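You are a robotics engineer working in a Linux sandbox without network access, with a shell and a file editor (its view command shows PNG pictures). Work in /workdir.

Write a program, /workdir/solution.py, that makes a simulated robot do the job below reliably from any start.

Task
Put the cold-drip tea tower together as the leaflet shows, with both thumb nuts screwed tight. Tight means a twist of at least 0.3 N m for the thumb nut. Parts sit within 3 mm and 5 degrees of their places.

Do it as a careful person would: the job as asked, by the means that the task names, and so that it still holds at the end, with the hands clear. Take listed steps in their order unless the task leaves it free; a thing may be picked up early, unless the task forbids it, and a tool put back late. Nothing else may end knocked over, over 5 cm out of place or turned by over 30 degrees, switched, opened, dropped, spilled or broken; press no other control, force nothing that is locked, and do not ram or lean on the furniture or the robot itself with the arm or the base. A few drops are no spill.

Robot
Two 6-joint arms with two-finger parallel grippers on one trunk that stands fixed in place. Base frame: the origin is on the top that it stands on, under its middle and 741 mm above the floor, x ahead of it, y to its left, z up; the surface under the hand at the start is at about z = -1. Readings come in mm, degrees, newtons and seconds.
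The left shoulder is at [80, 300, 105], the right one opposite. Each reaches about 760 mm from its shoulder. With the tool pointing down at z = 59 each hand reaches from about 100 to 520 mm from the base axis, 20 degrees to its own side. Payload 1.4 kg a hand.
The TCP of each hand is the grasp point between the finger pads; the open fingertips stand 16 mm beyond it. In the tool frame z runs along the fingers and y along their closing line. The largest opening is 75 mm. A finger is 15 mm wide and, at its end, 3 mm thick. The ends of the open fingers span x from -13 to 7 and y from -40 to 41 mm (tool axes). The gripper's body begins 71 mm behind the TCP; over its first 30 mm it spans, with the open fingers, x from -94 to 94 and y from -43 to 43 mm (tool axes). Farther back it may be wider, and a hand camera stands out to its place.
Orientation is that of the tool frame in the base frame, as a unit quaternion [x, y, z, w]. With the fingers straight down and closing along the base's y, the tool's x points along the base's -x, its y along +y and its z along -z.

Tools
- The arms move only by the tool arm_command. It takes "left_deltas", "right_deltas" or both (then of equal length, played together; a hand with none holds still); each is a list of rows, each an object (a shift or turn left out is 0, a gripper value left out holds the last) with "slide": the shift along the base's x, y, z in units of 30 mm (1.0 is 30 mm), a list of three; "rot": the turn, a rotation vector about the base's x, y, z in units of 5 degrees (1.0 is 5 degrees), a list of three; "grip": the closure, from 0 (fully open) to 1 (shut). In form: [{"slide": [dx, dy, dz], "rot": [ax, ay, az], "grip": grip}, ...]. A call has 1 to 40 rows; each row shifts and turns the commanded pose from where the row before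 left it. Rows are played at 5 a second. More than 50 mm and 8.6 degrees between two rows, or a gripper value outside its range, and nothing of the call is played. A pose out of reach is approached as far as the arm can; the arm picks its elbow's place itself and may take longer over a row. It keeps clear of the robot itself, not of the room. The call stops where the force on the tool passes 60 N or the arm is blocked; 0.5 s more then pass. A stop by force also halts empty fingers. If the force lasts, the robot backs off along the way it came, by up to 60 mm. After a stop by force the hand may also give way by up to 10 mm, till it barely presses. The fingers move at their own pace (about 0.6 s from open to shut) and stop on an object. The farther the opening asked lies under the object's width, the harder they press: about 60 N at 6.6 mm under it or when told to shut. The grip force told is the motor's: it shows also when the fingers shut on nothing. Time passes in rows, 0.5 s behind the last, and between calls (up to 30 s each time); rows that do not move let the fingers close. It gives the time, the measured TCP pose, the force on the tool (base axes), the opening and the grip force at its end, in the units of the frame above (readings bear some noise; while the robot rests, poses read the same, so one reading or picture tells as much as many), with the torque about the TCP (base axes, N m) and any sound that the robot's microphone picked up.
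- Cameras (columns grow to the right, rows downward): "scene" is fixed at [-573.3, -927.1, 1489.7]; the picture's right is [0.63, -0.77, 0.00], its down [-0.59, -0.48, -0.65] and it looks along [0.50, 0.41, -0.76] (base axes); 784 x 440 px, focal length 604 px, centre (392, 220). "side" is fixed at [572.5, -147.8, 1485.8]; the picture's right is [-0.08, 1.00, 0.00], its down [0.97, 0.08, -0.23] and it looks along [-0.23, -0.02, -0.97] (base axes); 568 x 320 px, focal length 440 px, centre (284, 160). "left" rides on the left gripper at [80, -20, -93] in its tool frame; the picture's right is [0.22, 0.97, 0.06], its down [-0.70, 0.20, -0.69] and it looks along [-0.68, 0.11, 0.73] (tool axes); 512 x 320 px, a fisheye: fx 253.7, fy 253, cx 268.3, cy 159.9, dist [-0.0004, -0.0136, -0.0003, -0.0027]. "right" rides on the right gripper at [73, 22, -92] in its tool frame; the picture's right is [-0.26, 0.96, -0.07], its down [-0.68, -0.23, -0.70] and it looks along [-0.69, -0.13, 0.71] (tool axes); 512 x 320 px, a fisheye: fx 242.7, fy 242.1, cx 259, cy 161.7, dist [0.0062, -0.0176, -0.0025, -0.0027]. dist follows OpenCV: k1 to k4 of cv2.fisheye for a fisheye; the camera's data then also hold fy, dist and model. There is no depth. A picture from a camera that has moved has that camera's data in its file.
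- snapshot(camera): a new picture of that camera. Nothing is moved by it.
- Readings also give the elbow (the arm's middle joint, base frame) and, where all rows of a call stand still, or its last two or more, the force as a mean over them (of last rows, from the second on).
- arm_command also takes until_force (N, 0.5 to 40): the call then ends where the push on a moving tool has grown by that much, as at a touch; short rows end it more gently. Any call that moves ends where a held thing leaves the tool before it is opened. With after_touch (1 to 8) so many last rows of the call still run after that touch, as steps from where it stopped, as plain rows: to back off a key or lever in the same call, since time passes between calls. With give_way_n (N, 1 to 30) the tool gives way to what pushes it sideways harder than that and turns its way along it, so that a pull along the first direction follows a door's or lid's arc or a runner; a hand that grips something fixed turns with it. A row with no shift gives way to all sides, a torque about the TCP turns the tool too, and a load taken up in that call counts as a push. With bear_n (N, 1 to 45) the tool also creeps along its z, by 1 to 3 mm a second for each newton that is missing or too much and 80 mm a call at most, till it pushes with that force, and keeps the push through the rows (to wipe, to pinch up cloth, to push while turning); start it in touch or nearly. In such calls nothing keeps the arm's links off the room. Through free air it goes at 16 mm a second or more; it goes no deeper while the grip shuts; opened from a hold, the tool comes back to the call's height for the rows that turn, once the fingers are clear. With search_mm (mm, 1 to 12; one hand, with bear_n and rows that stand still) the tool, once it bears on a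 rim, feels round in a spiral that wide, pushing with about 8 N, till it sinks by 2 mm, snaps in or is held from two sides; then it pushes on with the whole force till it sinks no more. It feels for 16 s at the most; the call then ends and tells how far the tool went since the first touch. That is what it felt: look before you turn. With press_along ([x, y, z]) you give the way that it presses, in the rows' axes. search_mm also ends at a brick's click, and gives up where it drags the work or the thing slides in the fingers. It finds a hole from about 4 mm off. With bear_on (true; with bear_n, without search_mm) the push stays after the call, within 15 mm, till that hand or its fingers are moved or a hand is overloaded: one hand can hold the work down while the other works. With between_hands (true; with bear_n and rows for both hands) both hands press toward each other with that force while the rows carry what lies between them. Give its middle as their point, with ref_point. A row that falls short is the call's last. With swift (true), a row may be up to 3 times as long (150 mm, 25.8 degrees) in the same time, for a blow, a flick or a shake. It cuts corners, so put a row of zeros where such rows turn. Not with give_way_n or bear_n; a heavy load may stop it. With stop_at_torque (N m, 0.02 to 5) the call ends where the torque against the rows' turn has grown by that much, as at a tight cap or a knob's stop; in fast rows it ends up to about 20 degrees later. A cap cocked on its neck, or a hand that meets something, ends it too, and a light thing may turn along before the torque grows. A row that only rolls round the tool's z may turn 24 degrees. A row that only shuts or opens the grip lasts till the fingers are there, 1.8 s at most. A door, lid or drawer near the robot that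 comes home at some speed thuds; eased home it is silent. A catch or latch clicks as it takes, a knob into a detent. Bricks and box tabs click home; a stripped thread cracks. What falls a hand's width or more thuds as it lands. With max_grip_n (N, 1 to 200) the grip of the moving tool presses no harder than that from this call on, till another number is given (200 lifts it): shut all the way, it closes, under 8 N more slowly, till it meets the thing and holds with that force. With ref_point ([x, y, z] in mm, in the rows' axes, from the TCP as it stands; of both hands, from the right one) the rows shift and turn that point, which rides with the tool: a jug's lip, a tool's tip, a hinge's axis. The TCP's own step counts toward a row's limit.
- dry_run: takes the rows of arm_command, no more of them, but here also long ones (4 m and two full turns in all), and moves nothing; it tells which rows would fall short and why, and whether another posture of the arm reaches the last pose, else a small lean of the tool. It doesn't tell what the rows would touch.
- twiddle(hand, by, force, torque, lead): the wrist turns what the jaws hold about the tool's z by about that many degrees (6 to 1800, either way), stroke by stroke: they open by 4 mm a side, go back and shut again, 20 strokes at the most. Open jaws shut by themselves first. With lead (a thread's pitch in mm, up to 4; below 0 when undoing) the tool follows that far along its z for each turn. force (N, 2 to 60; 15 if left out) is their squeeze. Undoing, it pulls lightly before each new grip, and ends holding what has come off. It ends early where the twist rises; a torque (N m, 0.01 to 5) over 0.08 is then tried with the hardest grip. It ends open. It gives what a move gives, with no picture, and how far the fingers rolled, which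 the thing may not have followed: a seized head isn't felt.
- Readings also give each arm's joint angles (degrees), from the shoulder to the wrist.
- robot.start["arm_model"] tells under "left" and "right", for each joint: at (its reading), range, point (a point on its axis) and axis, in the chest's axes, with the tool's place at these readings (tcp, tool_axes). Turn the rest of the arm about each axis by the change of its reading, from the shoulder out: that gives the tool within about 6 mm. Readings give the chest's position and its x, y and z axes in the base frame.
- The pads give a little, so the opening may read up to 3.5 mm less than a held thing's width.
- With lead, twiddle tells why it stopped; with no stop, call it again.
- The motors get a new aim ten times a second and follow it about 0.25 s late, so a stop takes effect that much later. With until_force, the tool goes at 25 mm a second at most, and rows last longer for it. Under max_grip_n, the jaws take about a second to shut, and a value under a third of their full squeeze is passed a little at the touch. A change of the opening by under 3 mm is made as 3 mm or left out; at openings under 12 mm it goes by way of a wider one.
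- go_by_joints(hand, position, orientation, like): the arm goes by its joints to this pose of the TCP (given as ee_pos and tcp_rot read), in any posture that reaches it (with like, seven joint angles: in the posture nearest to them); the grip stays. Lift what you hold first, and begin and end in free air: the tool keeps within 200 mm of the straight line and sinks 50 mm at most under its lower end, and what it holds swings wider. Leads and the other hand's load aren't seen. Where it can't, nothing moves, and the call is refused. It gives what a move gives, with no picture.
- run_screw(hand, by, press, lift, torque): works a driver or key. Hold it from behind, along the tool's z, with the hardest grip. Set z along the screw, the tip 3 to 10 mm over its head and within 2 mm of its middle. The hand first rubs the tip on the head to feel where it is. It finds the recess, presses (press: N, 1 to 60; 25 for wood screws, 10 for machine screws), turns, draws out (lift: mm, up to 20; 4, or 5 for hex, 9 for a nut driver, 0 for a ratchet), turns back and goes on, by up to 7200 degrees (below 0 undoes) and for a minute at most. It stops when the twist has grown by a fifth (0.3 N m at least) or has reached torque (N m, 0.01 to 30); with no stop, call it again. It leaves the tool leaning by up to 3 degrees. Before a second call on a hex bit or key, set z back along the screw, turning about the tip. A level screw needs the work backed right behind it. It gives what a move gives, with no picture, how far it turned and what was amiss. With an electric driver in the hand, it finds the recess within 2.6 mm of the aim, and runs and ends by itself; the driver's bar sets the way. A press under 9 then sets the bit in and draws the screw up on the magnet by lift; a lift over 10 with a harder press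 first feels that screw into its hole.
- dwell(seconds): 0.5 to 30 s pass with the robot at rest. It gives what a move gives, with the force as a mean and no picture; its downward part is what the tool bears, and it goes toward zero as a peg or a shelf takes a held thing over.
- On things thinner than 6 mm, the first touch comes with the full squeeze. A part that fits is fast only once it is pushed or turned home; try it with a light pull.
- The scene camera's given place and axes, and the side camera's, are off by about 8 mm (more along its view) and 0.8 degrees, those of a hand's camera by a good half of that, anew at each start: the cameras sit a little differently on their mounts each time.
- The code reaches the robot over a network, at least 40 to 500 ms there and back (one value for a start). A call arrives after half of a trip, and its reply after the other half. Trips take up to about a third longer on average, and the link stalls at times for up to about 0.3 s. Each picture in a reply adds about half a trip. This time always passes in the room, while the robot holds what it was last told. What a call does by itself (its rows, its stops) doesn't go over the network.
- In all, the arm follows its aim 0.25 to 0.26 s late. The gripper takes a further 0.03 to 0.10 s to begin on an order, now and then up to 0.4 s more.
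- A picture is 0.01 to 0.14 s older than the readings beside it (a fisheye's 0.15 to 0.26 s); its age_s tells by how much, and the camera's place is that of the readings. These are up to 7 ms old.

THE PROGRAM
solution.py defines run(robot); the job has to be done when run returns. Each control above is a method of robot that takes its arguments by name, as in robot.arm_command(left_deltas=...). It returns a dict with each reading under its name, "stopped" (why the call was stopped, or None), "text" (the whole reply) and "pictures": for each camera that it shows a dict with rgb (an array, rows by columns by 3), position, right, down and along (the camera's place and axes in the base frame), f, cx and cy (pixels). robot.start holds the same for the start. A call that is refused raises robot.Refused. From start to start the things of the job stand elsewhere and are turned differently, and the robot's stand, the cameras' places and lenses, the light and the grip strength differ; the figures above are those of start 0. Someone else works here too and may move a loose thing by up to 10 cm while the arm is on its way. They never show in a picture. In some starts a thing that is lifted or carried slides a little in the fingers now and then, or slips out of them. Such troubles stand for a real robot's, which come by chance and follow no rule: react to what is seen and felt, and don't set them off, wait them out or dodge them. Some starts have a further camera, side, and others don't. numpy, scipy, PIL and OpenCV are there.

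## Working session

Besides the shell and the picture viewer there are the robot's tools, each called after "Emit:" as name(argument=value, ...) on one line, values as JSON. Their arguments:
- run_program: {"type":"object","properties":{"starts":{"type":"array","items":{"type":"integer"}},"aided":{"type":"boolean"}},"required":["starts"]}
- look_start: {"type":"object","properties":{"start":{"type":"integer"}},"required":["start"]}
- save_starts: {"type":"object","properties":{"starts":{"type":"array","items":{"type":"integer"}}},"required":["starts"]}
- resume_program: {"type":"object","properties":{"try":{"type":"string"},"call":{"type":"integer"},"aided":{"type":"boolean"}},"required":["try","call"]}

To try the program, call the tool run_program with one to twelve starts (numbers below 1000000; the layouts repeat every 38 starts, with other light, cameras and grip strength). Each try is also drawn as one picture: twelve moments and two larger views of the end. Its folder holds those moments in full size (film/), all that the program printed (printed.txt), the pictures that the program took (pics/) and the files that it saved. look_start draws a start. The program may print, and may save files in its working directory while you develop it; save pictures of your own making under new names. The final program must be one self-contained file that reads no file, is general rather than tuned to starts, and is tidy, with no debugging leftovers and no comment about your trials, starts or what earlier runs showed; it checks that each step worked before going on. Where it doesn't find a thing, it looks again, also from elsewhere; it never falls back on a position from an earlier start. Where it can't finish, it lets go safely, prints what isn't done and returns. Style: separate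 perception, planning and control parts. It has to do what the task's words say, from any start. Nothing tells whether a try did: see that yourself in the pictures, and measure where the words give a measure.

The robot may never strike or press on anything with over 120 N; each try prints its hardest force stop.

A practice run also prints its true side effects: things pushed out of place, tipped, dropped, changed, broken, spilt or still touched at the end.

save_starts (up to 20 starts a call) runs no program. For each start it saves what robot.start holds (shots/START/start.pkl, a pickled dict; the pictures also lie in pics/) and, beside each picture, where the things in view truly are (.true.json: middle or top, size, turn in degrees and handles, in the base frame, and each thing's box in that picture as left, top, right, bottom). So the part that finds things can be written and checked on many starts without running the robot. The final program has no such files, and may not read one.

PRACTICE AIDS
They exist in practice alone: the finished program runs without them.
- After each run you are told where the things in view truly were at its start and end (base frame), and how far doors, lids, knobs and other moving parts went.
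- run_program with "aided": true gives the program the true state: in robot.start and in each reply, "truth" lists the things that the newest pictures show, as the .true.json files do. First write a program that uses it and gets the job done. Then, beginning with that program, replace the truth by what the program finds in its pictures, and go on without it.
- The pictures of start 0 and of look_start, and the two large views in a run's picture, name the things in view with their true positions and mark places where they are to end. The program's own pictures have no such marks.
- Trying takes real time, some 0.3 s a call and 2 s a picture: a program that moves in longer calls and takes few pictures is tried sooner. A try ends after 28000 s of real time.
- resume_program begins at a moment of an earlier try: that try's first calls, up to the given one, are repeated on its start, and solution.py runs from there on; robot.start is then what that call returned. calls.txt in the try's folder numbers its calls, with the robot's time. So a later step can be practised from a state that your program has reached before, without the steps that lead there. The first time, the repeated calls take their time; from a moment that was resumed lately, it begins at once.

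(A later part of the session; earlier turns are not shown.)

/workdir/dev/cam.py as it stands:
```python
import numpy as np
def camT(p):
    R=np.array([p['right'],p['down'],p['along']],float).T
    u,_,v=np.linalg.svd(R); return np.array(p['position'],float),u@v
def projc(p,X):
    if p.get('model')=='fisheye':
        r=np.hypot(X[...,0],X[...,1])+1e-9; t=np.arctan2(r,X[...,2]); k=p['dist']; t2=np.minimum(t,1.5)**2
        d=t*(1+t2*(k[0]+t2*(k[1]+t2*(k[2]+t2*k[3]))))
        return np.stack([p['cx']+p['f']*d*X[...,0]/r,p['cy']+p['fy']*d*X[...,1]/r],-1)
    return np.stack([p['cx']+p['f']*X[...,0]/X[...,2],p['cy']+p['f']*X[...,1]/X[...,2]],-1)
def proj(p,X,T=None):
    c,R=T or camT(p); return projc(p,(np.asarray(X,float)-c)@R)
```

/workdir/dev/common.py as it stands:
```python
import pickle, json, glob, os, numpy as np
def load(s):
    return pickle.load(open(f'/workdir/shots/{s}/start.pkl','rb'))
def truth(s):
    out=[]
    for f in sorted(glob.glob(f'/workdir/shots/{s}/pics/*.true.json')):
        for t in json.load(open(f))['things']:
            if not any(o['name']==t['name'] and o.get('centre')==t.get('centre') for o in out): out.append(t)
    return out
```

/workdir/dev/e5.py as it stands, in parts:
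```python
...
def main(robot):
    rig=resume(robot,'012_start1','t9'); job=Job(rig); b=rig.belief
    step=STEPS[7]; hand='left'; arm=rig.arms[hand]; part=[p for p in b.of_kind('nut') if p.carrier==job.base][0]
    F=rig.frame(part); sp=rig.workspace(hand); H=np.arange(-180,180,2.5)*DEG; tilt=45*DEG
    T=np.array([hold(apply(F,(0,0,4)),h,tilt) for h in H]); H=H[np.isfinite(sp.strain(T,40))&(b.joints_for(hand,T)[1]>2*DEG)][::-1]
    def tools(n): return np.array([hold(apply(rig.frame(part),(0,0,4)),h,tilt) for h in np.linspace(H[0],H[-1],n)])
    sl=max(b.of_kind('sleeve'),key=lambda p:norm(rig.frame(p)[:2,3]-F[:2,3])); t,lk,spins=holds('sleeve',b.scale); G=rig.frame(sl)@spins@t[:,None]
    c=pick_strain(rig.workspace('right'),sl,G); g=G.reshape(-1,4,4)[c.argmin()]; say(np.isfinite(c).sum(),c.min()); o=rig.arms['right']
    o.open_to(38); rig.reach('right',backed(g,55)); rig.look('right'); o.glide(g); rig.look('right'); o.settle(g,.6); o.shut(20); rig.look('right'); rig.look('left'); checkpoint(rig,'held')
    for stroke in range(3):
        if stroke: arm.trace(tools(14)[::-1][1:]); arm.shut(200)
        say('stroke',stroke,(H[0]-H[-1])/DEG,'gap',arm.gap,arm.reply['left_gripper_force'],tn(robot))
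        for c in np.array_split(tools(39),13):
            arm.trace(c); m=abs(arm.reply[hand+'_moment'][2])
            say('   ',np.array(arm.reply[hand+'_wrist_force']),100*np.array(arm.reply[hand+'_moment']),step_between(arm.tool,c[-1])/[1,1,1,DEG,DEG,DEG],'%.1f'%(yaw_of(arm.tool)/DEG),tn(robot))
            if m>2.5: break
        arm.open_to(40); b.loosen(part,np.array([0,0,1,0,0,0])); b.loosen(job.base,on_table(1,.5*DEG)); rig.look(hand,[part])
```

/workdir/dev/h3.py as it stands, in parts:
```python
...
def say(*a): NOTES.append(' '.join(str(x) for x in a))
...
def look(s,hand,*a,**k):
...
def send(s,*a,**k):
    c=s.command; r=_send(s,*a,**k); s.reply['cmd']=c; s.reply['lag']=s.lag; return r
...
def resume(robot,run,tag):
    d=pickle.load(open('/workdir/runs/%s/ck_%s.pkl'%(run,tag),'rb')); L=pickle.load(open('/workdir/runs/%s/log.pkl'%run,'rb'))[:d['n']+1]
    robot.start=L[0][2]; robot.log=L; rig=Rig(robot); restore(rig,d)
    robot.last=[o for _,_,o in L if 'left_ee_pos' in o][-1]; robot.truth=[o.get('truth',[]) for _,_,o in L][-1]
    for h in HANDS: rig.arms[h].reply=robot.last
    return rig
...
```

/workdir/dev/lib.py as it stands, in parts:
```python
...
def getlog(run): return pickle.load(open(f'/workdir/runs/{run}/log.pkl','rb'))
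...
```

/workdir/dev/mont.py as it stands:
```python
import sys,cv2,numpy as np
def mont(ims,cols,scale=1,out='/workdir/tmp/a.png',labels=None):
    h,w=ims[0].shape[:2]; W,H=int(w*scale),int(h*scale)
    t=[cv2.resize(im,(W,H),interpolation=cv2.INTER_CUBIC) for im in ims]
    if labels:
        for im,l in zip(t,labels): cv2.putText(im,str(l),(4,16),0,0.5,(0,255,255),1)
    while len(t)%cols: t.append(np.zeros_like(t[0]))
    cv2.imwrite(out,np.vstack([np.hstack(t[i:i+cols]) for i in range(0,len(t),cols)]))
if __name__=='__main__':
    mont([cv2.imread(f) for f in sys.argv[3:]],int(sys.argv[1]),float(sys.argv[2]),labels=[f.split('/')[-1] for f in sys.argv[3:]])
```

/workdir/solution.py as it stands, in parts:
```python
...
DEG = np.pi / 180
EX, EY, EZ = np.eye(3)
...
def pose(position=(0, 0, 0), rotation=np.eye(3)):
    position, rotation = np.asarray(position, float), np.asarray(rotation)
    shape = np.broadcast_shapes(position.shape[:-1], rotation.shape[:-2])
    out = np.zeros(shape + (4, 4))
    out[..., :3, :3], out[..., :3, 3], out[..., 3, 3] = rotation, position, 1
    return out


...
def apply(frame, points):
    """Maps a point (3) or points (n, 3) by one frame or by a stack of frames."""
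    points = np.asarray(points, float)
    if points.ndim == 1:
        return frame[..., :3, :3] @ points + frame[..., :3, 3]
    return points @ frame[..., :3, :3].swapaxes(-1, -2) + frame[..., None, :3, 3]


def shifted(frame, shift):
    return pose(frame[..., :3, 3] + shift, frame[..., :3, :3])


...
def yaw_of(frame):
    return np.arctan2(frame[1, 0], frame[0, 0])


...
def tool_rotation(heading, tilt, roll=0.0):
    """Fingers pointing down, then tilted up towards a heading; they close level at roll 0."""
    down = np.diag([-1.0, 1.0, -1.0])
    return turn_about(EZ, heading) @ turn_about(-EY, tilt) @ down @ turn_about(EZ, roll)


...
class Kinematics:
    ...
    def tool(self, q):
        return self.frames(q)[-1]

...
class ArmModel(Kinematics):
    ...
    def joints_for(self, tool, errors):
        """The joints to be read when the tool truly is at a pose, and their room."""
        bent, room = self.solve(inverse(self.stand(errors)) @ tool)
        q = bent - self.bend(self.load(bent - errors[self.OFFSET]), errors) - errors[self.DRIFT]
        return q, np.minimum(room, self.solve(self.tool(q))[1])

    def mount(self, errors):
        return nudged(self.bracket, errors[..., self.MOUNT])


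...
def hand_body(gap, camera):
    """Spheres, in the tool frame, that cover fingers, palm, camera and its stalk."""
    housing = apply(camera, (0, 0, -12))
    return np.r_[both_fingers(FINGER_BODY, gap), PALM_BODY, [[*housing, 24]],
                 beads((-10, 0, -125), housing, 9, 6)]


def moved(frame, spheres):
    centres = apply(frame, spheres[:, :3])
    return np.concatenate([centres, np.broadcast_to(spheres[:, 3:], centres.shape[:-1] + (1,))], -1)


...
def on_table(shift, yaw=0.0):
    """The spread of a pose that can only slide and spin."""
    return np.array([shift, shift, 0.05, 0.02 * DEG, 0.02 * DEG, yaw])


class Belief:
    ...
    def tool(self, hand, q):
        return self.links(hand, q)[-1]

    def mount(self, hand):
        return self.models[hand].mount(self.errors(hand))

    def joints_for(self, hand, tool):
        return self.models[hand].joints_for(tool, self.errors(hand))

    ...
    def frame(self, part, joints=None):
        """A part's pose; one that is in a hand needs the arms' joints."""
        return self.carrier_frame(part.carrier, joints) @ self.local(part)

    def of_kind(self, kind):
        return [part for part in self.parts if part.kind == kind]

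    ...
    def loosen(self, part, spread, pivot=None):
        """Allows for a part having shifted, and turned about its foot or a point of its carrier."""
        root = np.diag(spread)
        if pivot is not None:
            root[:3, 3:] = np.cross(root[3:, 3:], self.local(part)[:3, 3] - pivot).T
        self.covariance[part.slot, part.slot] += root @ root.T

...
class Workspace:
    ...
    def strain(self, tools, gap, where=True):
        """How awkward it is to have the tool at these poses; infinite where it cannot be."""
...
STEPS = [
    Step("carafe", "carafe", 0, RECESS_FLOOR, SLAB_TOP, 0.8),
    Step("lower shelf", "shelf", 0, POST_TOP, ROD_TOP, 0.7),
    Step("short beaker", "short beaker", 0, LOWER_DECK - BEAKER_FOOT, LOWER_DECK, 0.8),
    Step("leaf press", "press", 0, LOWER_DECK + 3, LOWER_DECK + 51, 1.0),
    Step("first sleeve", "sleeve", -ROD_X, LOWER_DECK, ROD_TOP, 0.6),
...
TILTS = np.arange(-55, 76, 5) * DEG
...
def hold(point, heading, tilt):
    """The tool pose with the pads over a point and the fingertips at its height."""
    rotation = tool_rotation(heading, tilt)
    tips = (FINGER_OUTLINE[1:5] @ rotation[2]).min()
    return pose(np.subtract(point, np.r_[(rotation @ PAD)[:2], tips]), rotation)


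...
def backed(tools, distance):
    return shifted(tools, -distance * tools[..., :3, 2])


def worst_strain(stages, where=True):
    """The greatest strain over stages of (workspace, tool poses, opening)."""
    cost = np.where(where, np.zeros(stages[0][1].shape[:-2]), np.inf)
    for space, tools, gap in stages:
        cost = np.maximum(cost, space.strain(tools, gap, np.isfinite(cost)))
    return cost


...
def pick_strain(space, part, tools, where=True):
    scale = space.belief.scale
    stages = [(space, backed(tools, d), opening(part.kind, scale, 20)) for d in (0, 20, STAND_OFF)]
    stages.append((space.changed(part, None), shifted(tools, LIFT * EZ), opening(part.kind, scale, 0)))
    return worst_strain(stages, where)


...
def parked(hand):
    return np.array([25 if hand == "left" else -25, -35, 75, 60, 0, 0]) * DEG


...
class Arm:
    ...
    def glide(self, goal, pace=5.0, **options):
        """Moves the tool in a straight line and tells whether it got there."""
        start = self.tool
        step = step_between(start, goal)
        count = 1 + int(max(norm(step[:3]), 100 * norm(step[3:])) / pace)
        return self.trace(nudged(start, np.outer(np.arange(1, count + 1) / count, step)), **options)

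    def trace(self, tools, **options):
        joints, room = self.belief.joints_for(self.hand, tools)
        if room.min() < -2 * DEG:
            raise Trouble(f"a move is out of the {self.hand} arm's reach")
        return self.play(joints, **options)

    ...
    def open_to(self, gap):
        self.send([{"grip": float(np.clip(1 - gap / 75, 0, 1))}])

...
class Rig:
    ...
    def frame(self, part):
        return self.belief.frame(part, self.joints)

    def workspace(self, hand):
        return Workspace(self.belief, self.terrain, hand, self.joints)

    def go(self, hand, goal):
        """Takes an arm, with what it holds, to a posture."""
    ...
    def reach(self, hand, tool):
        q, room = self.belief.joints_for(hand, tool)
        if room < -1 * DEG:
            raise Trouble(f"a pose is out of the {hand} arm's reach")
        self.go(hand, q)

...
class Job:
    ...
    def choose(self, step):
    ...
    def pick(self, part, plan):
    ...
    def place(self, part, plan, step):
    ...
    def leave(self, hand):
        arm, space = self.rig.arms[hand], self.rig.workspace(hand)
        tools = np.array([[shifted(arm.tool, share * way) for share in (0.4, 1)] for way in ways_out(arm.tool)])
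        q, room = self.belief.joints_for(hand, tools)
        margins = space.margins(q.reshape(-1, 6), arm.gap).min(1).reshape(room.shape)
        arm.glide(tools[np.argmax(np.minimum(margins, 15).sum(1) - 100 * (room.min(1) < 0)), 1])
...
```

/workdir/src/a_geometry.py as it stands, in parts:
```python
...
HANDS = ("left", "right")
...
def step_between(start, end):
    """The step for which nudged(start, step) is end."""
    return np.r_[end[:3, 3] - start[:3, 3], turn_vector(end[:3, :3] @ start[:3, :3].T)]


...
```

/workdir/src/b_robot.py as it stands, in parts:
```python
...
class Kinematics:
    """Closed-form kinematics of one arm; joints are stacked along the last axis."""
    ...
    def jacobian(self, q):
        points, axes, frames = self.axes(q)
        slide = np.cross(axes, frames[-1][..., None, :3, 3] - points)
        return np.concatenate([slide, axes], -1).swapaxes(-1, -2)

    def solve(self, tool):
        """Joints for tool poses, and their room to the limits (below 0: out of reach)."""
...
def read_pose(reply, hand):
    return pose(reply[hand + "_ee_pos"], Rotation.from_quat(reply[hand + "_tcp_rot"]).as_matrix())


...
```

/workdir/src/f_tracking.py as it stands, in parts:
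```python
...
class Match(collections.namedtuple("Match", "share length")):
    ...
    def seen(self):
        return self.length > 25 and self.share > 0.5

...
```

Emit:
resume_program(try="012_start1", call=536, aided=true)

```text
start 1: the program ran to its end; ended at 828 s after 1 calls; force stops 0; side effects: drip nut0 is still touched; picture: runs/013_start1/film.png
truly, at the start (base frame, mm): marble tower base middle [262.0, -67.0, 115.0], turned -21.0 degrees; glass carafe middle [403.0, -258.0, 39.0], turned -67.0 degrees; walnut shelf middle [220.0, 162.0, 1.0], turned 36.0 degrees; walnut shelf middle [365.0, 197.0, 1.0], turned -88.0 degrees; short glass beaker middle [468.0, -138.0, 28.0], turned 105.0 degrees; tall glass beaker middle [149.0, -235.0, 42.0], turned -99.0 degrees; leaf press middle [301.0, -315.0, 28.0], turned -162.0 degrees; walnut lid middle [382.0, -470.0, 10.0], turned 74.0 degrees; brass sleeve middle [299.0, 314.0, 46.0], turned 60.0 degrees; brass sleeve middle [355.0, 328.0, 46.0], turned -54.0 degrees; thumb nut middle [468.0, 120.0, 6.0], turned 4.0 degrees; thumb nut middle [286.0, 57.0, 6.0], turned 111.0 degrees; peg board middle [337.0, 333.0, 9.0], turned -79.0 degrees; leaflet middle [645.0, -344.0, 128.0], turned -93.0 degrees; tea leaf carton middle [623.0, 415.0, 61.0], turned -91.0 degrees
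truly, at the end (base frame, mm): marble tower base middle [260.0, -66.0, 115.0], turned -21.0 degrees; glass carafe middle [259.0, -66.0, 55.0], turned -14.0 degrees; walnut shelf middle [260.0, -65.0, 120.0], turned -22.0 degrees; walnut shelf middle [260.0, -66.0, 214.0], turned 159.0 degrees; short glass beaker middle [261.0, -66.0, 143.0], turned 136.0 degrees; tall glass beaker middle [149.0, -235.0, 42.0], turned -99.0 degrees; leaf press middle [262.0, -65.0, 163.0], turned -149.0 degrees; walnut lid middle [382.0, -470.0, 10.0], turned 74.0 degrees; brass sleeve middle [190.0, -39.0, 167.0], turned -60.0 degrees; brass sleeve middle [330.0, -93.0, 167.0], turned -157.0 degrees; thumb nut middle [189.0, -38.0, 232.0], turned 31.0 degrees; thumb nut middle [286.0, 57.0, 6.0], turned 111.0 degrees
Traceback (most recent call last):
  File "solution.py", line 1644, in run
    try: main(spy)
         ~~~~^^^^^
  File "solution.py", line 1659, in main
    o.open_to(38); rig.reach('right',backed(g,55)); rig.look('right'); o.glide(g); rig.look('right'); o.settle(g,.6); o.shut(20); rig.look('right'); rig.look('left'); checkpoint(rig,'held')
                   ~~~~~~~~~^^^^^^^^^^^^^^^^^^^^^^
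  File "solution.py", line 1439, in reach
    raise Trouble(f"a pose is out of the {hand} arm's reach")
<run_path>.Trouble: a pose is out of the right arm's reach
```

```bash
cd /workdir && cut -c1-200 runs/013_start1/notes.txt
```

```text
0 inf
Traceback (most recent call last):
  File "solution.py", line 1644, in run
    try: main(spy)
         ~~~~^^^^^
  File "solution.py", line 1659, in main
    o.open_to(38); rig.reach('right',backed(g,55)); rig.look('right'); o.glide(g); rig.look('right'); o.settle(g,.6); o.shut(20); rig.look('right'); rig.look('left'); checkpoint(rig,'held')
                   ~~~~~~~~~^^^^^^^^^^^^^^^^^^^^^^
  File "solution.py", line 1439, in reach
    raise Trouble(f"a pose is out of the {hand} arm's reach")
<run_path>.Trouble: a pose is out of the right arm's reach

real 5.252017021179199
```

```bash
cd /workdir && python - <<'E'
p='/workdir/dev/e5.py'; s=open(p).read()
s=s.replace("c=pick_strain(rig.workspace('right'),sl,G);","c=worst_strain([(rig.workspace('right'),backed(G,d),38) for d in (0,20,55)]); say(TILTS[np.isfinite(c).any(1).reshape(2,-1).any(0)]/DEG);")
open(p,'w').write(s)
E
cat src/*.py dev/aid.py dev/h3.py dev/e5.py > solution.py
```

```text
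(no output)
```

Emit:
resume_program(try="012_start1", call=536, aided=true)

```text
start 1: the program ran to its end; ended at 908 s after 59 calls; force stops 0; side effects: drip sleeve1 is still touched; picture: runs/014_start1/film.png
truly, at the start (base frame, mm): marble tower base middle [262.0, -67.0, 115.0], turned -21.0 degrees; glass carafe middle [403.0, -258.0, 39.0], turned -67.0 degrees; walnut shelf middle [220.0, 162.0, 1.0], turned 36.0 degrees; walnut shelf middle [365.0, 197.0, 1.0], turned -88.0 degrees; short glass beaker middle [468.0, -138.0, 28.0], turned 105.0 degrees; tall glass beaker middle [149.0, -235.0, 42.0], turned -99.0 degrees; leaf press middle [301.0, -315.0, 28.0], turned -162.0 degrees; walnut lid middle [382.0, -470.0, 10.0], turned 74.0 degrees; brass sleeve middle [299.0, 314.0, 46.0], turned 60.0 degrees; brass sleeve middle [355.0, 328.0, 46.0], turned -54.0 degrees; thumb nut middle [468.0, 120.0, 6.0], turned 4.0 degrees; thumb nut middle [286.0, 57.0, 6.0], turned 111.0 degrees; peg board middle [337.0, 333.0, 9.0], turned -79.0 degrees; leaflet middle [645.0, -344.0, 128.0], turned -93.0 degrees; tea leaf carton middle [623.0, 415.0, 61.0], turned -91.0 degrees
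truly, at the end (base frame, mm): marble tower base middle [268.0, -56.0, 115.0], turned -32.0 degrees; glass carafe middle [267.0, -56.0, 55.0], turned -24.0 degrees; walnut shelf middle [269.0, -56.0, 120.0], turned -32.0 degrees; walnut shelf middle [268.0, -57.0, 214.0], turned 148.0 degrees; short glass beaker middle [270.0, -56.0, 143.0], turned 126.0 degrees; tall glass beaker middle [149.0, -235.0, 42.0], turned -99.0 degrees; leaf press middle [271.0, -56.0, 163.0], turned -159.0 degrees; walnut lid middle [382.0, -470.0, 10.0], turned 74.0 degrees; brass sleeve middle [204.0, -17.0, 167.0], turned -71.0 degrees; brass sleeve middle [332.0, -95.0, 167.0], turned -157.0 degrees; thumb nut middle [204.0, -17.0, 232.0], turned -53.0 degrees; thumb nut middle [286.0, 57.0, 6.0], turned 111.0 degrees; leaflet middle [645.0, -344.0, 128.0], turned -93.0 degrees; peg board middle [337.0, 333.0, 9.0], turned -79.0 degrees
```

```bash
cd /workdir && cut -c1-200 runs/014_start1/notes.txt
```

```text
[-55.0 -50.0 -45.0 -40.0 -35.0 -30.0 -25.0  70.0  75.0]
25 0.493223329908113
  look 539 r t835 gap37.8 [ 1.4 -1.3  1.7]  | base 83% err[ 1.1 -0.4  0.0]
  look 541 r t839 gap37.8 [ 4.7 -1.5  0.4]  | base 78% err[ 1.1 -0.4  0.1]
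  look 545 r t844 gap16.5 [0.2 0.7 0.6]  | base 81% err[ 1.0 -0.3  0.1]
  look 546 l t844 gap25.4 [ 0.5 -2.0  2.1]  | base 88% err[ 1.0 -0.3  0.1]
CHECKPOINT held 546
stroke 0 92.5 gap 25.4 52.4 nut [189.0, -38.0, 232.0] yaw 32.0 tilt 0 base [260.0, -66.0, 115.0] -21.0
    [-1.1 -1.9  4.1] [-16.0  -8.0   4.0] [-0.1 -0.7 -1.1 -0.3 -0.1 -0.4] 138.0 nut [189.0, -38.0, 232.0] yaw 24.0 tilt 0 base [260.0, -66.0, 115.0] -21.0
    [-1.4 -1.9  3.2] [-14.0  -6.0   9.0] [ 0.1 -0.7 -0.9 -0.3 -0.0 -0.2] 130.4 nut [189.0, -39.0, 232.0] yaw 17.0 tilt 0 base [260.0, -66.0, 115.0] -21.0
    [-0.8 -3.7  4.9] [-8.0 -5.0 12.0] [ 0.1 -0.7 -0.9 -0.2  0.1 -0.2] 123.1 nut [189.0, -39.0, 232.0] yaw 10.0 tilt 0 base [260.0, -66.0, 115.0] -21.0
    [-0.8 -0.5  3.1] [-16.0 -16.0  15.0] [-0.1 -0.7 -0.7 -0.1  0.0 -0.5] 116.2 nut [189.0, -39.0, 232.0] yaw 3.0 tilt 0 base [260.0, -66.0, 115.0] -21.0
    [-1.0  2.9 -2.4] [ 6.0  5.0 14.0] [ 0.0 -0.5 -0.7  0.2  0.2 -0.3] 108.6 nut [189.0, -39.0, 232.0] yaw -4.0 tilt 0 base [260.0, -66.0, 115.0] -21.0
    [-3.4  2.1 -0.5] [ 15.0 -15.0  21.0] [ 0.3 -0.5 -0.4 -0.2 -0.2 -0.5] 101.8 nut [189.0, -38.0, 232.0] yaw -11.0 tilt 0 base [260.0, -66.0, 115.0] -21.0
    [-3.1 -0.2  3.2] [ 17.0 -15.0  41.0] [ 0.4 -0.3 -0.7 -0.0 -0.3 -0.8] 94.9 nut [189.0, -38.0, 232.0] yaw -18.0 tilt 0 base [260.0, -66.0, 115.0] -21.0
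    [-5.4  4.0 -0.1] [ -1.0 -16.0  40.0] [-0.5 -0.7 -0.3 -0.4 -0.3 -1.3] 88.2 nut [189.0, -38.0, 232.0] yaw -24.0 tilt 0 base [260.0, -66.0, 115.0] -21.0
    [-4.4  2.7 -0.4] [ 7.0 -1.0 48.0] [-0.8 -1.2 -0.7 -0.3 -0.4 -2.0] 81.7 nut [190.0, -38.0, 232.0] yaw -30.0 tilt 0 base [260.0, -66.0, 115.0] -22.0
    [-4.6  3.7 -0.4] [18.0 -5.0 52.0] [-0.8 -2.5 -0.4 -1.1 -0.4 -2.2] 74.8 nut [192.0, -35.0, 232.0] yaw -36.0 tilt 0 base [262.0, -65.0, 115.0] -23.0
    [-4.4  4.1  0.4] [ 21.0 -15.0  65.0] [-1.0 -2.5 -0.1 -1.2 -0.9 -2.7] 68.6 nut [193.0, -34.0, 232.0] yaw -40.0 tilt 0 base [262.0, -65.0, 115.0] -24.0
    [-5.4  4.4 -1.6] [  2.0 -32.0  77.0] [-1.1 -2.5 -0.5 -1.4 -0.2 -2.1] 60.3 nut [193.0, -34.0, 232.0] yaw -41.0 tilt 0 base [263.0, -65.0, 115.0] -24.0
    [-5.5  3.7 -2.4] [-13.0 -24.0  58.0] [-0.8 -2.0 -0.7 -1.0 -0.2 -1.4] 52.1 nut [194.0, -34.0, 232.0] yaw -41.0 tilt 0 base [263.0, -65.0, 115.0] -24.0
  look 561 l t862 gap40.2 [ 0.9 -0.7  2.8]  | nut 65%/176 in base [-75.6  -0.1 224.0] lean 0.2 err[-0.8  0.5  0.6] | base 55% err[0.0 0.9 0.1]
stroke 1 92.5 gap 27.3 52.1 nut [193.0, -34.0, 232.0] yaw -41.0 tilt 0 base [263.0, -65.0, 115.0] -24.0
    [-1.5 -4.3  4.9] [29.0 -6.0 42.0] [-0.6 -1.6 -0.5  0.4 -0.3 -1.4] 139.5 nut [194.0, -32.0, 232.0] yaw -42.0 tilt 0 base [263.0, -64.0, 115.0] -25.0
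    [-0.4 -2.8  3.9] [-6.0  5.0 34.0] [-1.0  0.2 -0.5 -0.0 -0.2 -1.0] 131.5 nut [194.0, -32.0, 232.0] yaw -42.0 tilt 0 base [263.0, -64.0, 115.0] -25.0
    [-0.9 -2.0  5.2] [-14.0  13.0  14.0] [-0.4 -0.1 -0.5  0.0  0.1 -0.3] 123.3 nut [194.0, -32.0, 232.0] yaw -42.0 tilt 0 base [263.0, -64.0, 115.0] -25.0
    [-1.3  0.1  0.9] [-4.0 -7.0 29.0] [-0.8 -1.4 -0.4 -0.4 -0.0 -1.0] 116.6 nut [194.0, -32.0, 232.0] yaw -42.0 tilt 0 base [263.0, -64.0, 115.0] -25.0
    [-2.5  2.4  0.8] [ 2.0 -2.0 72.0] [-2.6 -3.3 -0.0 -0.3 -0.5 -3.4] 112.2 nut [196.0, -29.0, 232.0] yaw -43.0 tilt 0 base [264.0, -63.0, 115.0] -26.0
    [-4.3  5.2 -1.1] [ -3.0 -17.0  89.0] [-3.3 -3.8  0.1 -0.5 -0.2 -3.4] 104.6 nut [198.0, -27.0, 232.0] yaw -45.0 tilt 0 base [265.0, -62.0, 115.0] -27.0
    [-3.9  3.6 -1.5] [ 5.0 -1.0 58.0] [-3.3 -2.3 -0.0 -0.9 -0.1 -2.7] 96.5 nut [198.0, -27.0, 232.0] yaw -45.0 tilt 0 base [265.0, -62.0, 115.0] -27.0
    [-2.4  3.1 -1.9] [ 1.0  5.0 42.0] [-2.9 -0.6 -0.0 -0.1  0.2 -2.2] 88.5 nut [198.0, -27.0, 232.0] yaw -46.0 tilt 0 base [265.0, -62.0, 115.0] -27.0
    [-0.1 -1.8  2.6] [ -2.0 -13.0  33.0] [-2.1  0.2 -0.3 -0.4  0.2 -1.0] 80.2 nut [198.0, -27.0, 232.0] yaw -46.0 tilt 0 base [265.0, -62.0, 115.0] -27.0
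    [-2.5  3.7 -4.7] [ 6.0 13.0 -5.0] [-1.3 -1.4 -0.4 -0.4  0.3 -0.5] 72.2 nut [198.0, -27.0, 232.0] yaw -46.0 tilt 0 base [265.0, -62.0, 115.0] -27.0
    [-4.1  3.5 -3.4] [  2.0 -12.0  38.0] [-1.3 -2.5 -0.4 -1.0  0.1 -1.7] 66.6 nut [198.0, -27.0, 232.0] yaw -46.0 tilt 0 base [265.0, -62.0, 115.0] -27.0
    [-3.7  4.1  0.9] [ 22.0 -23.0  71.0] [-1.4 -3.4 -0.1 -1.3 -0.2 -2.8] 60.9 nut [199.0, -26.0, 232.0] yaw -47.0 tilt 0 base [266.0, -61.0, 115.0] -28.0
    [-4.8  4.3 -2.3] [ 18.0 -13.0  49.0] [-0.9 -3.4 -0.2 -1.7 -0.3 -1.9] 53.1 nut [199.0, -25.0, 232.0] yaw -48.0 tilt 0 base [266.0, -60.0, 115.0] -28.0
  look 578 l t885 gap40.0 [ 2.2 -1.2  1.3]  | nut 65%/177 in base [-75.5  -0.1 224.0] lean 0.2 err[-0.5 -0.1  0.6] | base 47% err[ 0.1 -0.4  0.0]
stroke 2 92.5 gap 26.7 52.2 nut [199.0, -26.0, 232.0] yaw -47.0 tilt 0 base [266.0, -61.0, 115.0] -28.0
    [-3.0 -0.7  4.7] [-5.0 -5.0 52.0] [-1.6 -3.8  0.2  0.2 -0.1 -2.3] 140.2 nut [201.0, -22.0, 232.0] yaw -49.0 tilt 0 base [267.0, -59.0, 115.0] -29.0
    [-1.6 -1.5  4.3] [-5.0  9.0 43.0] [-1.5 -1.9  0.2 -0.1 -0.1 -1.9] 132.2 nut [201.0, -22.0, 232.0] yaw -49.0 tilt 0 base [267.0, -59.0, 115.0] -29.0
    [-1.0  4.0 -4.6] [-20.0   8.0  31.0] [-1.3 -1.0  0.1 -0.3  0.0 -1.0] 123.9 nut [201.0, -22.0, 232.0] yaw -49.0 tilt 0 base [267.0, -59.0, 115.0] -29.0
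    [ 1.8 -1.3  2.8] [-23.0  19.0  13.0] [-1.1 -1.1  0.1 -0.4 -0.0 -0.7] 116.3 nut [201.0, -22.0, 232.0] yaw -49.0 tilt 0 base [267.0, -59.0, 115.0] -29.0
    [-2.3  3.7 -3.8] [-4.0 -1.0 25.0] [-1.2 -1.6  0.2 -0.6  0.2 -0.9] 108.9 nut [201.0, -22.0, 232.0] yaw -49.0 tilt 0 base [267.0, -59.0, 115.0] -29.0
    [-2.7  4.0 -0.1] [20.0  3.0 77.0] [-2.9 -3.3  0.5 -0.6 -0.4 -3.4] 104.8 nut [203.0, -19.0, 232.0] yaw -51.0 tilt 0 base [268.0, -58.0, 115.0] -30.0
    [-3.3  2.8 -1.0] [14.0  1.0 72.0] [-4.2 -4.2  0.3 -1.1 -0.2 -3.5] 97.4 nut [205.0, -17.0, 232.0] yaw -52.0 tilt 0 base [269.0, -57.0, 115.0] -31.0
    [-2.8  5.2 -0.5] [12.0  3.0 57.0] [-3.7 -2.3  0.4 -0.9  0.0 -2.7] 89.2 nut [205.0, -17.0, 232.0] yaw -52.0 tilt 0 base [269.0, -57.0, 115.0] -31.0
    [-2.2  3.2 -2.0] [ 1.0  3.0 40.0] [-3.5 -1.1  0.0 -0.9  0.4 -1.9] 80.8 nut [205.0, -17.0, 232.0] yaw -52.0 tilt 0 base [269.0, -57.0, 115.0] -31.0
    [-3.2  3.0 -3.0] [ 3.0  0.0 24.0] [-2.3 -1.3  0.2 -0.5  0.2 -1.2] 73.0 nut [205.0, -17.0, 232.0] yaw -52.0 tilt 0 base [269.0, -57.0, 115.0] -31.0
    [-0.3  2.8  2.1] [13.0 15.0  5.0] [-1.6 -2.6  0.3 -0.6  0.5 -1.1] 65.5 nut [204.0, -17.0, 232.0] yaw -52.0 tilt 0 base [269.0, -57.0, 115.0] -31.0
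    [-2.8  1.6  0.4] [26.0 -4.0 43.0] [-1.2 -2.9 -0.1 -1.3  0.1 -2.2] 60.1 nut [203.0, -19.0, 232.0] yaw -52.0 tilt 0 base [268.0, -57.0, 115.0] -31.0
    [-4.6  4.4 -0.1] [ 17.0 -16.0  58.0] [-0.7 -3.7  0.1 -1.7 -0.1 -2.4] 53.6 nut [204.0, -17.0, 232.0] yaw -53.0 tilt 0 base [268.0, -56.0, 115.0] -31.0
  look 595 l t908 gap40.2 [-3.1  2.3 -2.8]  | nut 65%/177 in base [-75.5  -0.1 224.0] lean 0.2 err[-1.1 -0.5  0.5] | base 45% err[ 0.1 -1.1 -0.0]
real 364.4885058403015
```

```bash
cd /workdir/dev && cat > st.py <<'E'
from lib import *
for run in sys.argv[1:]:
  L=getlog(run)
  for h in HANDS:
    K=Kinematics(h); X=[];Y=[]
    for n,k,o in L:
        if n=='arm_command' and h+'_deltas' in k and 'cmd' in o and not o['stopped']:
            q=K.solve(read_pose(o,h))[0]; qc=K.solve(o['cmd'])[0]; W=np.r_[np.array(o[h+'_wrist_force'])/1000,o[h+'_moment']]
            X.append(qc-q); Y.append(-K.jacobian(q).T@W)
    X=np.array(X);Y=np.array(Y)
    print(run,h,len(X))
    for j in range(6):
        a,c=np.polyfit(X[:,j],Y[:,j],1); print('  j',j,'k %.1f c %.2f res %.3f corr %.2f xstd %.2f xmax %.2f'%(a,c,np.std(Y[:,j]-a*X[:,j]),np.corrcoef(X[:,j],Y[:,j])[0,1],X[:,j].std()/DEG,abs(X[:,j]).max()/DEG))
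E
python st.py 014_start1
```

```text
014_start1 left 390
  j 0 k 53.0 c 0.06 res 0.567 corr 0.26 xstd 0.17 xmax 0.64
  j 1 k 0.4 c -0.02 res 0.782 corr 0.00 xstd 0.35 xmax 0.91
  j 2 k 23.8 c -0.24 res 1.464 corr 0.13 xstd 0.47 xmax 1.27
  j 3 k -19.9 c -0.25 res 1.028 corr -0.24 xstd 0.74 xmax 2.17
  j 4 k 1.3 c -0.05 res 0.178 corr 0.08 xstd 0.63 xmax 3.49
  j 5 k 10.6 c -0.03 res 0.106 corr 0.79 xstd 0.74 xmax 3.77
014_start1 right 64
  j 0 k -1.9 c 0.07 res 0.356 corr -0.03 xstd 0.37 xmax 1.57
  j 1 k 52.3 c 0.16 res 0.520 corr 0.38 xstd 0.23 xmax 0.67
  j 2 k 32.5 c 0.15 res 1.007 corr 0.15 xstd 0.26 xmax 0.74
  j 3 k -4.8 c 0.09 res 0.549 corr -0.08 xstd 0.52 xmax 1.63
  j 4 k -4.7 c -0.01 res 0.162 corr -0.20 xstd 0.40 xmax 1.48
  j 5 k 5.3 c -0.02 res 0.062 corr 0.45 xstd 0.33 xmax 0.89
```

```bash
cd /workdir/dev && cat > st2.py <<'E'
from lib import *
L=getlog(sys.argv[1]); h=sys.argv[2]; K=Kinematics(h)
for i,(n,k,o) in list(enumerate(L))[int(sys.argv[3]):int(sys.argv[4])]:
    if n=='arm_command' and h+'_deltas' in k and 'cmd' in o:
        q=K.solve(read_pose(o,h))[0]; qc=K.solve(o['cmd'])[0]; W=np.r_[np.array(o[h+'_wrist_force'])/1000,o[h+'_moment']]
        print(i,(qc-q)/DEG,-K.jacobian(q).T@W,step_between(read_pose(o,h),o['cmd'])/[1,1,1,DEG,DEG,DEG])
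E
python st2.py 014_start1 left 547 580; python st2.py 014_start1 left 279 293
```

```text
547 [ 0.11 -0.63  1.16 -1.4   0.58  1.02] [ 0.57  1.33  1.84  1.   -0.09  0.17] [-0.13 -0.82 -0.96 -0.43 -0.28 -0.98]
548 [ 0.14 -0.52  1.06 -1.35  0.62  0.77] [ 0.62  1.02  1.51  0.87 -0.18  0.2 ] [-0.03 -1.19 -0.94 -0.56 -0.21 -0.82]
549 [ 0.3  -0.39  0.91 -1.21  0.79  0.65] [ 0.61  1.28  2.34  1.43 -0.18  0.2 ] [ 0.43 -1.23 -0.97 -0.58 -0.08 -0.72]
550 [ 0.39 -0.31  0.78 -1.1   1.03  0.86] [0.18 1.23 1.41 0.69 0.04 0.09] [ 0.55 -1.27 -0.72 -0.58 -0.11 -0.95]
551 [ 0.37  0.07  0.24 -0.49  1.03  0.76] [-0.17 -0.45 -1.35 -1.02  0.11  0.12] [ 0.42 -1.26 -0.68 -0.27  0.05 -0.9 ]
552 [ 0.34  0.09  0.35 -0.36  1.04  1.04] [ 0.67  0.23 -0.65 -0.8  -0.13  0.15] [ 0.25 -0.75 -1.67 -0.11 -0.05 -1.11]
553 [ 0.32  0.14  0.28 -0.2   1.05  1.52] [ 0.66  1.17  0.97  0.11 -0.15  0.3 ] [ 0.35 -0.55 -1.68 -0.1  -0.34 -1.45]
554 [ 0.48  0.05  0.38 -0.24  1.49  2.12] [ 0.91  0.93 -0.68 -1.15 -0.28  0.4 ] [ 0.51 -0.43 -1.22 -0.49 -0.49 -1.96]
555 [0.56 0.4  0.04 0.22 2.01 2.91] [ 0.65  0.46 -0.74 -1.03 -0.2   0.54] [ 0.13 -0.93 -1.29 -0.66 -0.41 -2.67]
556 [ 0.34  0.32  0.3  -0.21  2.25  2.97] [ 0.54  0.54 -0.94 -1.33 -0.08  0.6 ] [-1.25 -2.62 -0.94 -1.34 -0.27 -2.94]
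557 [0.09 0.4  0.05 0.11 1.9  3.7 ] [ 0.28  0.88 -0.67 -1.29  0.07  0.66] [-1.5  -3.1  -0.49 -1.61 -0.76 -3.35]
558 [0.32 0.31 0.31 0.   2.12 3.07] [ 0.46  0.59 -1.11 -1.38  0.17  0.65] [-1.23 -2.77 -0.56 -1.79  0.06 -2.6 ]
559 [ 0.06  0.26  0.29 -0.    1.35  2.24] [ 0.78  0.34 -1.14 -1.21 -0.02  0.49] [-1.45 -2.55 -0.85 -1.35  0.1  -1.83]
560 [-0.03  0.18  0.24 -0.24  0.82  0.52] [-0.28  0.74  0.87  0.33 -0.07  0.  ] [-1.25 -1.95 -0.75 -0.56  0.45 -0.6 ]
562 [ 0.16 -0.31  0.7  -0.38 -0.04 -0.1 ] [-0.66 -1.27 -2.34 -1.37  0.04 -0.15] [ 0.78  1.19 -1.78 -0.03  0.02  0.25]
563 [ 0.23 -0.42  0.77 -0.64  0.36 -0.09] [-0.58  0.63 -0.53 -0.88  0.18 -0.16] [ 0.28  0.39 -1.28 -0.39  0.26  0.07]
564 [ 0.2  -0.23  0.51 -1.03  1.14  1.63] [0.62 0.82 1.97 1.12 0.03 0.31] [-0.51 -1.91 -0.33 -0.1  -0.17 -1.69]
565 [ 0.13 -0.55  0.83 -1.09  1.19  1.78] [0.15 0.99 1.8  1.08 0.03 0.39] [-1.14 -0.92 -0.15 -0.23 -0.41 -1.93]
566 [ 0.15 -0.35  0.57 -0.72  1.    1.16] [ 0.42  1.61  2.26  1.15 -0.21  0.32] [-0.91 -0.73 -0.15 -0.27 -0.22 -1.37]
567 [ 0.32 -0.41  0.77 -1.15  1.54  1.46] [0.13 0.44 0.34 0.08 0.05 0.22] [-0.81 -1.76  0.03 -0.68 -0.25 -1.8 ]
568 [ 0.47 -0.12  0.54 -1.25  3.17  3.61] [-0.21  0.71 -0.08 -0.53  0.29  0.55] [-2.15 -3.94  0.55 -0.83 -0.83 -4.31]
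569 [ 0.35  0.3   0.23 -0.8   3.47  3.4 ] [-0.17  0.66 -1.09 -1.35  0.38  0.63] [-3.56 -4.79 -0.3  -0.84 -0.37 -4.46]
570 [ 0.36 -0.04  0.66 -0.95  3.07  2.8 ] [ 0.22  0.17 -1.19 -1.24  0.05  0.55] [-3.26 -3.46 -0.38 -1.21 -0.23 -3.69]
571 [ 0.38  0.34 -0.06  0.32  2.59  2.62] [-0.04 -0.11 -1.19 -1.05  0.11  0.43] [-2.91 -1.41 -0.57 -0.58  0.05 -3.13]
572 [ 0.22 -0.03  0.35  0.2   1.76  1.59] [-0.05  0.74  1.18  0.68  0.05  0.12] [-3.01  0.03 -0.82 -0.53  0.31 -1.94]
573 [ 0.13  0.05  0.39 -0.18  1.56  0.93] [ 0.38 -1.03 -2.24 -1.51  0.01  0.23] [-2.69 -1.3  -0.61 -0.73  0.58 -1.37]
574 [ 0.22  0.29  0.33 -0.19  2.18  2.11] [ 0.5  -0.32 -1.66 -1.33  0.11  0.42] [-2.36 -2.84 -0.57 -1.4   0.43 -2.25]
575 [ 0.13  0.86 -0.43  0.7   2.26  3.77] [-0.05  1.03 -0.44 -1.17  0.23  0.66] [-2.03 -3.99 -0.36 -1.76  0.01 -3.3 ]
576 [ 0.08  0.32  0.25 -0.13  1.8   2.8 ] [ 0.5   0.08 -1.44 -1.54  0.19  0.63] [-1.53 -3.96 -0.23 -1.97  0.07 -2.29]
577 [-0.07  0.26  0.03 -0.09  0.68  0.69] [-0.62  0.03  0.55  0.47  0.17 -0.03] [-1.03 -2.06 -0.53 -0.55  0.25 -0.72]
579 [ 0.2  -0.6   1.08 -0.72 -0.04 -0.16] [-0.67 -0.87 -2.24 -1.48  0.12 -0.25] [ 0.87  1.53 -1.79 -0.31 -0.01  0.33]
279 [ 0.06 -0.17  0.23 -0.62  0.22  0.19] [-0.16  1.13  2.28  1.53  0.01 -0.03] [ 0.46 -1.47  0.86 -0.57 -0.15 -0.22]
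281 [ 0.2  -0.04 -0.03 -0.01  0.45  0.28] [-0.36  0.45  2.1   1.84  0.13 -0.07] [ 0.14  0.06  0.47 -0.17  0.15 -0.29]
283 [-0.09  0.1  -0.36  0.88  0.32  0.18] [ 0.    0.48  1.66  1.36 -0.04  0.05] [-2.16  1.79 -0.04  0.5   0.38 -0.41]
285 [ 0.01 -0.05  0.12  1.04  0.4   0.11] [ 0.29 -1.13 -1.89 -1.09 -0.04  0.01] [-2.58  3.75 -2.08  0.91  0.66 -0.3 ]
287 [-0.03  0.    0.2   1.17  0.26  0.08] [ 0.39 -0.08 -1.19 -0.94 -0.09 -0.03] [-2.68  4.31 -3.13  1.21  0.67 -0.24]
289 [-0.07  0.64  0.02  2.17 -0.1  -0.04] [ 0.24  3.46  3.7   1.28 -0.15 -0.01] [-2.75  6.37 -7.49  2.65  1.    0.02]
291 [ 0.02  0.56 -0.1   1.73  0.02 -0.09] [ 0.3   1.91  1.61  0.17 -0.17  0.06] [-1.94  4.77 -5.66  2.02  0.88  0.08]
292 [-0.03  0.62 -0.04  1.78 -0.02 -0.02] [-0.15  0.14  0.18  0.11  0.08 -0.05] [-2.14  4.87 -6.46  2.2   0.88 -0.  ]
```

```bash
cd /workdir && cat > dev/e5.py <<'E'
def tn(robot): 
    t=max([t for t in robot.truth if t['name']=='thumb nut'],key=lambda t:t['centre'][2]); bb=[t for t in robot.truth if 'base' in t['name']]
    return 'nut %s yaw %s tilt %s'%(t['centre'],t['yaw'],t['tilt'])+(' base %s %s'%(bb[0]['centre'],bb[0]['yaw']) if bb else '')
def main(robot):
    rig=resume(robot,'012_start1','t9'); job=Job(rig); b=rig.belief
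    step=STEPS[7]; hand='left'; arm=rig.arms[hand]; part=[p for p in b.of_kind('nut') if p.carrier==job.base][0]
    F=rig.frame(part); sp=rig.workspace(hand); H=np.arange(-180,180,2.5)*DEG; tilt=45*DEG
    T=np.array([hold(apply(F,(0,0,4)),h,tilt) for h in H]); H=H[np.isfinite(sp.strain(T,40))&(b.joints_for(hand,T)[1]>2*DEG)][::-1]
    def tools(n): return np.array([hold(apply(rig.frame(part),(0,0,4)),h,tilt) for h in np.linspace(H[0],H[-1],n)])
    def rep(c): say('   ',np.array(arm.reply[hand+'_wrist_force']),100*np.array(arm.reply[hand+'_moment']),step_between(arm.tool,c)/[1,1,1,DEG,DEG,DEG],'%.1f'%(yaw_of(arm.tool)/DEG),tn(robot))
    T=tools(39); rep(T[0])
    for dz in (-2,-2,-2,-2,-2,2,2,2,2,2):
        arm.send([dict(slide=[0,0,dz/30])]); rep(T[0])
    for c in np.array_split(T,8):
        arm.trace(c,bear_n=12,press_along=[0,0,-1],stop_at_torque=.6); arm.command=read_pose(arm.reply,hand); rep(c[-1]); say([l for l in arm.reply['text'].split('\n') if not l.startswith(('left','right','chest','time'))])
    arm.open_to(40); rep(c[-1]); b.loosen(part,np.array([0,0,1,0,0,0])); b.loosen(job.base,on_table(1,.5*DEG)); rig.look(hand,[part])
E
cat src/*.py dev/aid.py dev/h3.py dev/e5.py > solution.py
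```

```text
(no output)
```

Emit:
resume_program(try="012_start1", call=536, aided=true)

```text
start 1: the program ran to its end; ended at 854 s after 20 calls; force stops 0; side effects: drip shelf1 is still touched; picture: runs/015_start1/film.png
truly, at the start (base frame, mm): marble tower base middle [262.0, -67.0, 115.0], turned -21.0 degrees; glass carafe middle [403.0, -258.0, 39.0], turned -67.0 degrees; walnut shelf middle [220.0, 162.0, 1.0], turned 36.0 degrees; walnut shelf middle [365.0, 197.0, 1.0], turned -88.0 degrees; short glass beaker middle [468.0, -138.0, 28.0], turned 105.0 degrees; tall glass beaker middle [149.0, -235.0, 42.0], turned -99.0 degrees; leaf press middle [301.0, -315.0, 28.0], turned -162.0 degrees; walnut lid middle [382.0, -470.0, 10.0], turned 74.0 degrees; brass sleeve middle [299.0, 314.0, 46.0], turned 60.0 degrees; brass sleeve middle [355.0, 328.0, 46.0], turned -54.0 degrees; thumb nut middle [468.0, 120.0, 6.0], turned 4.0 degrees; thumb nut middle [286.0, 57.0, 6.0], turned 111.0 degrees; peg board middle [337.0, 333.0, 9.0], turned -79.0 degrees; leaflet middle [645.0, -344.0, 128.0], turned -93.0 degrees; tea leaf carton middle [623.0, 415.0, 61.0], turned -91.0 degrees
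truly, at the end (base frame, mm): marble tower base middle [242.0, -88.0, 115.0], turned -45.0 degrees; glass carafe middle [241.0, -88.0, 55.0], turned -37.0 degrees; walnut shelf middle [243.0, -88.0, 120.0], turned -45.0 degrees; walnut shelf middle [242.0, -89.0, 214.0], turned 135.0 degrees; short glass beaker middle [244.0, -89.0, 143.0], turned 112.0 degrees; tall glass beaker middle [149.0, -235.0, 42.0], turned -99.0 degrees; leaf press middle [245.0, -89.0, 163.0], turned -173.0 degrees; walnut lid middle [382.0, -470.0, 10.0], turned 74.0 degrees; brass sleeve middle [189.0, -36.0, 167.0], turned -84.0 degrees; brass sleeve middle [296.0, -142.0, 167.0], turned 180.0 degrees; thumb nut middle [189.0, -35.0, 232.0], turned -59.0 degrees; thumb nut middle [286.0, 57.0, 6.0], turned 111.0 degrees
```

```bash
cd /workdir && cut -c1-300 runs/015_start1/notes.txt
```

```text
    [ 0.5 -2.0  2.1] [4.0 4.0 0.0] [ 0.6 -0.6 -0.8 -0.4  0.2 -2.5] 144.6 nut [189.0, -38.0, 232.0] yaw 31.0 tilt 0 base [260.0, -66.0, 115.0] -21.0
    [ 0.4 -3.7  6.6] [17.0  8.0 -3.0] [ 0.6 -0.6 -0.6 -0.2  0.3 -2.5] 144.7 nut [189.0, -38.0, 232.0] yaw 31.0 tilt 0 base [260.0, -66.0, 115.0] -21.0
    [-0.2 -1.7  8.1] [17.0 12.0 -3.0] [-0.0 -0.8 -0.2  0.1  0.6 -2.4] 144.7 nut [189.0, -38.0, 232.0] yaw 31.0 tilt 0 base [260.0, -66.0, 115.0] -21.0
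    [-1.4  0.8 10.3] [19.0 17.0 -1.0] [-0.4 -0.8  0.2  0.4  0.7 -2.5] 144.8 nut [189.0, -38.0, 232.0] yaw 31.0 tilt 0 base [260.0, -66.0, 115.0] -21.0
    [-1.6  6.5  7.6] [-2.0 12.0 -5.0] [-0.7 -0.7  0.7  0.5  0.9 -2.6] 144.9 nut [189.0, -38.0, 232.0] yaw 31.0 tilt 0 base [260.0, -66.0, 115.0] -21.0
    [-2.9  1.8 13.1] [21.0 12.0 -7.0] [-0.8 -1.0  0.8  0.7  1.3 -2.6] 144.9 nut [189.0, -38.0, 232.0] yaw 31.0 tilt 0 base [260.0, -66.0, 115.0] -21.0
    [-3.6  5.9  6.0] [-20.0  -7.0   2.0] [-0.8  0.2  0.7  0.6  1.1 -2.7] 145.0 nut [190.0, -40.0, 232.0] yaw 31.0 tilt 0 base [260.0, -67.0, 115.0] -21.0
    [-3.7  6.5  1.2] [-29.0 -13.0  -1.0] [-0.7  0.4  0.2  0.5  1.0 -2.8] 145.1 nut [190.0, -40.0, 232.0] yaw 32.0 tilt 0 base [260.0, -67.0, 115.0] -21.0
    [-2.0  7.3 -0.8] [-41.0  -5.0  -4.0] [-0.4  0.8  0.0  0.3  0.8 -2.9] 145.2 nut [190.0, -40.0, 232.0] yaw 32.0 tilt 0 base [260.0, -67.0, 115.0] -21.0
    [0.0 5.7 0.7] [-42.0  -7.0   2.0] [-0.2  0.8 -0.4  0.0  0.6 -3.0] 145.1 nut [190.0, -40.0, 232.0] yaw 32.0 tilt 0 base [260.0, -67.0, 115.0] -21.0
    [-0.2  3.8 -0.8] [-31.0 -13.0   0.0] [ 0.0  0.7 -0.9 -0.3  0.5 -3.1] 145.1 nut [190.0, -40.0, 232.0] yaw 32.0 tilt 0 base [260.0, -67.0, 115.0] -21.0
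    [-5.0  3.1 12.8] [39.0 -1.0 12.0] [-2.4  3.2  1.7  2.1  1.2 -0.2] 133.5 nut [192.0, -43.0, 232.0] yaw 20.0 tilt 0 base [263.0, -69.0, 115.0] -21.0
[]
    [-3.4  4.1 14.2] [22.0  8.0 17.0] [-2.7  6.0  2.7  1.9  1.0 -0.3] 121.0 nut [193.0, -45.0, 232.0] yaw 8.0 tilt 0 base [264.0, -71.0, 115.0] -20.0
[]
    [-2.6  3.0 16.1] [21.0 11.0 22.0] [-2.9  5.8  3.6  1.8  1.0 -0.4] 108.5 nut [193.0, -46.0, 232.0] yaw -4.0 tilt 0 base [264.0, -72.0, 115.0] -20.0
[]
    [-2.0  3.4 13.3] [ 0.0 28.0 27.0] [-2.2  5.4  4.7  0.9  0.9 -0.2] 95.6 nut [193.0, -46.0, 232.0] yaw -16.0 tilt 0 base [264.0, -72.0, 115.0] -20.0
[]
    [-2.1  2.1 13.7] [-14.0  31.0  50.0] [-1.7  4.5  5.1  0.8  1.3 -0.5] 83.1 nut [193.0, -46.0, 232.0] yaw -27.0 tilt 0 base [264.0, -72.0, 115.0] -20.0
[]
    [-1.1 -1.6 15.1] [15.0 28.0 57.0] [ 1.2  0.1  4.4 -0.0  1.3  0.9] 69.7 nut [190.0, -41.0, 232.0] yaw -39.0 tilt 0 base [257.0, -76.0, 115.0] -28.0
[]
    [-3.1  0.3 14.8] [-11.0 -14.0  58.0] [ 2.8 -4.7  4.4 -0.9  0.8  1.1] 58.4 nut [188.0, -36.0, 232.0] yaw -51.0 tilt 0 base [248.0, -82.0, 115.0] -38.0
[]
    [-3.3  1.3 13.9] [-45.0 -29.0  83.0] [ 2.7 -5.3  4.2 -0.9  0.1 -0.2] 50.7 nut [189.0, -35.0, 232.0] yaw -59.0 tilt 0 base [242.0, -88.0, 115.0] -45.0
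[]
    [-2.6  2.5 12.7] [-22.0 -20.0  13.0] [  4.6 -10.2   7.1  -1.9   0.1   1.0] 50.0 nut [189.0, -35.0, 232.0] yaw -59.0 tilt 0 base [242.0, -88.0, 115.0] -45.0
  look 556 l t853 gap39.7 [-2.6  2.5 12.7]  | nut 73%/128 in base [-75.6  -0.1 221.4] lean 0.2 err[-1.1 -0.9 -2.0] | base 1% err[16.8 24.1  0.0]
real 88.52898502349854
```

```bash
cd /workdir && cat > dev/e6.py <<'E'
def main(robot):
    rig=resume(robot,'012_start1','t9'); job=Job(rig); b=rig.belief; hand='right'; arm=rig.arms[hand]
    for tilt in (55,65,80):
        R=tool_rotation(0,tilt*DEG); T=pose((450,-330,0),R); T=shifted(T,(b.level+45-(T@b.mount(hand))[2,3])*EZ)
        rig.reach(hand,shifted(T,20*EZ)); rig.look(hand); arm.glide(T)
        for i in range(18):
            arm.send([dict(slide=[0,0,-2.5/30])]); C=arm.tool@b.mount(hand); sp=moved(arm.tool,hand_body(75,b.mount(hand)))
            say(tilt,'cmd %.1f cam %.1f nominal %.1f lowest sphere %.1f tcp %.1f'%(45-2.5*i-2.5,C[2,3]-b.level,(arm.tool@arm.model.bracket)[2,3]-b.level,(sp[:,2]-sp[:,3]).min()-b.level,arm.tool[2,3]-b.level),np.array(arm.reply[hand+'_wrist_force']))
            if C[2,3]-b.level>45-2.5*i+5: break
        say(C[2,:3]*10); rig.look(hand)
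        arm.glide(shifted(T,20*EZ))
    L=rig.arms['left']; L.open_to(45); job.leave('left'); rig.go('left',parked('left'))
    for i in (9,10):
        step=STEPS[i]; plan,part=job.choose(step); say(step.name,plan.hand,'tilt %.0f cost %.1f'%(-np.arcsin(plan.grasp[2,0])/DEG,plan.cost)); job.pick(part,plan); job.place(part,plan,step)
E
sed -i 's/self.share > 0.5/self.share > 0.4/' src/f_tracking.py; cat src/*.py dev/aid.py dev/h3.py dev/e6.py > solution.py
```

```text
(no output)
```

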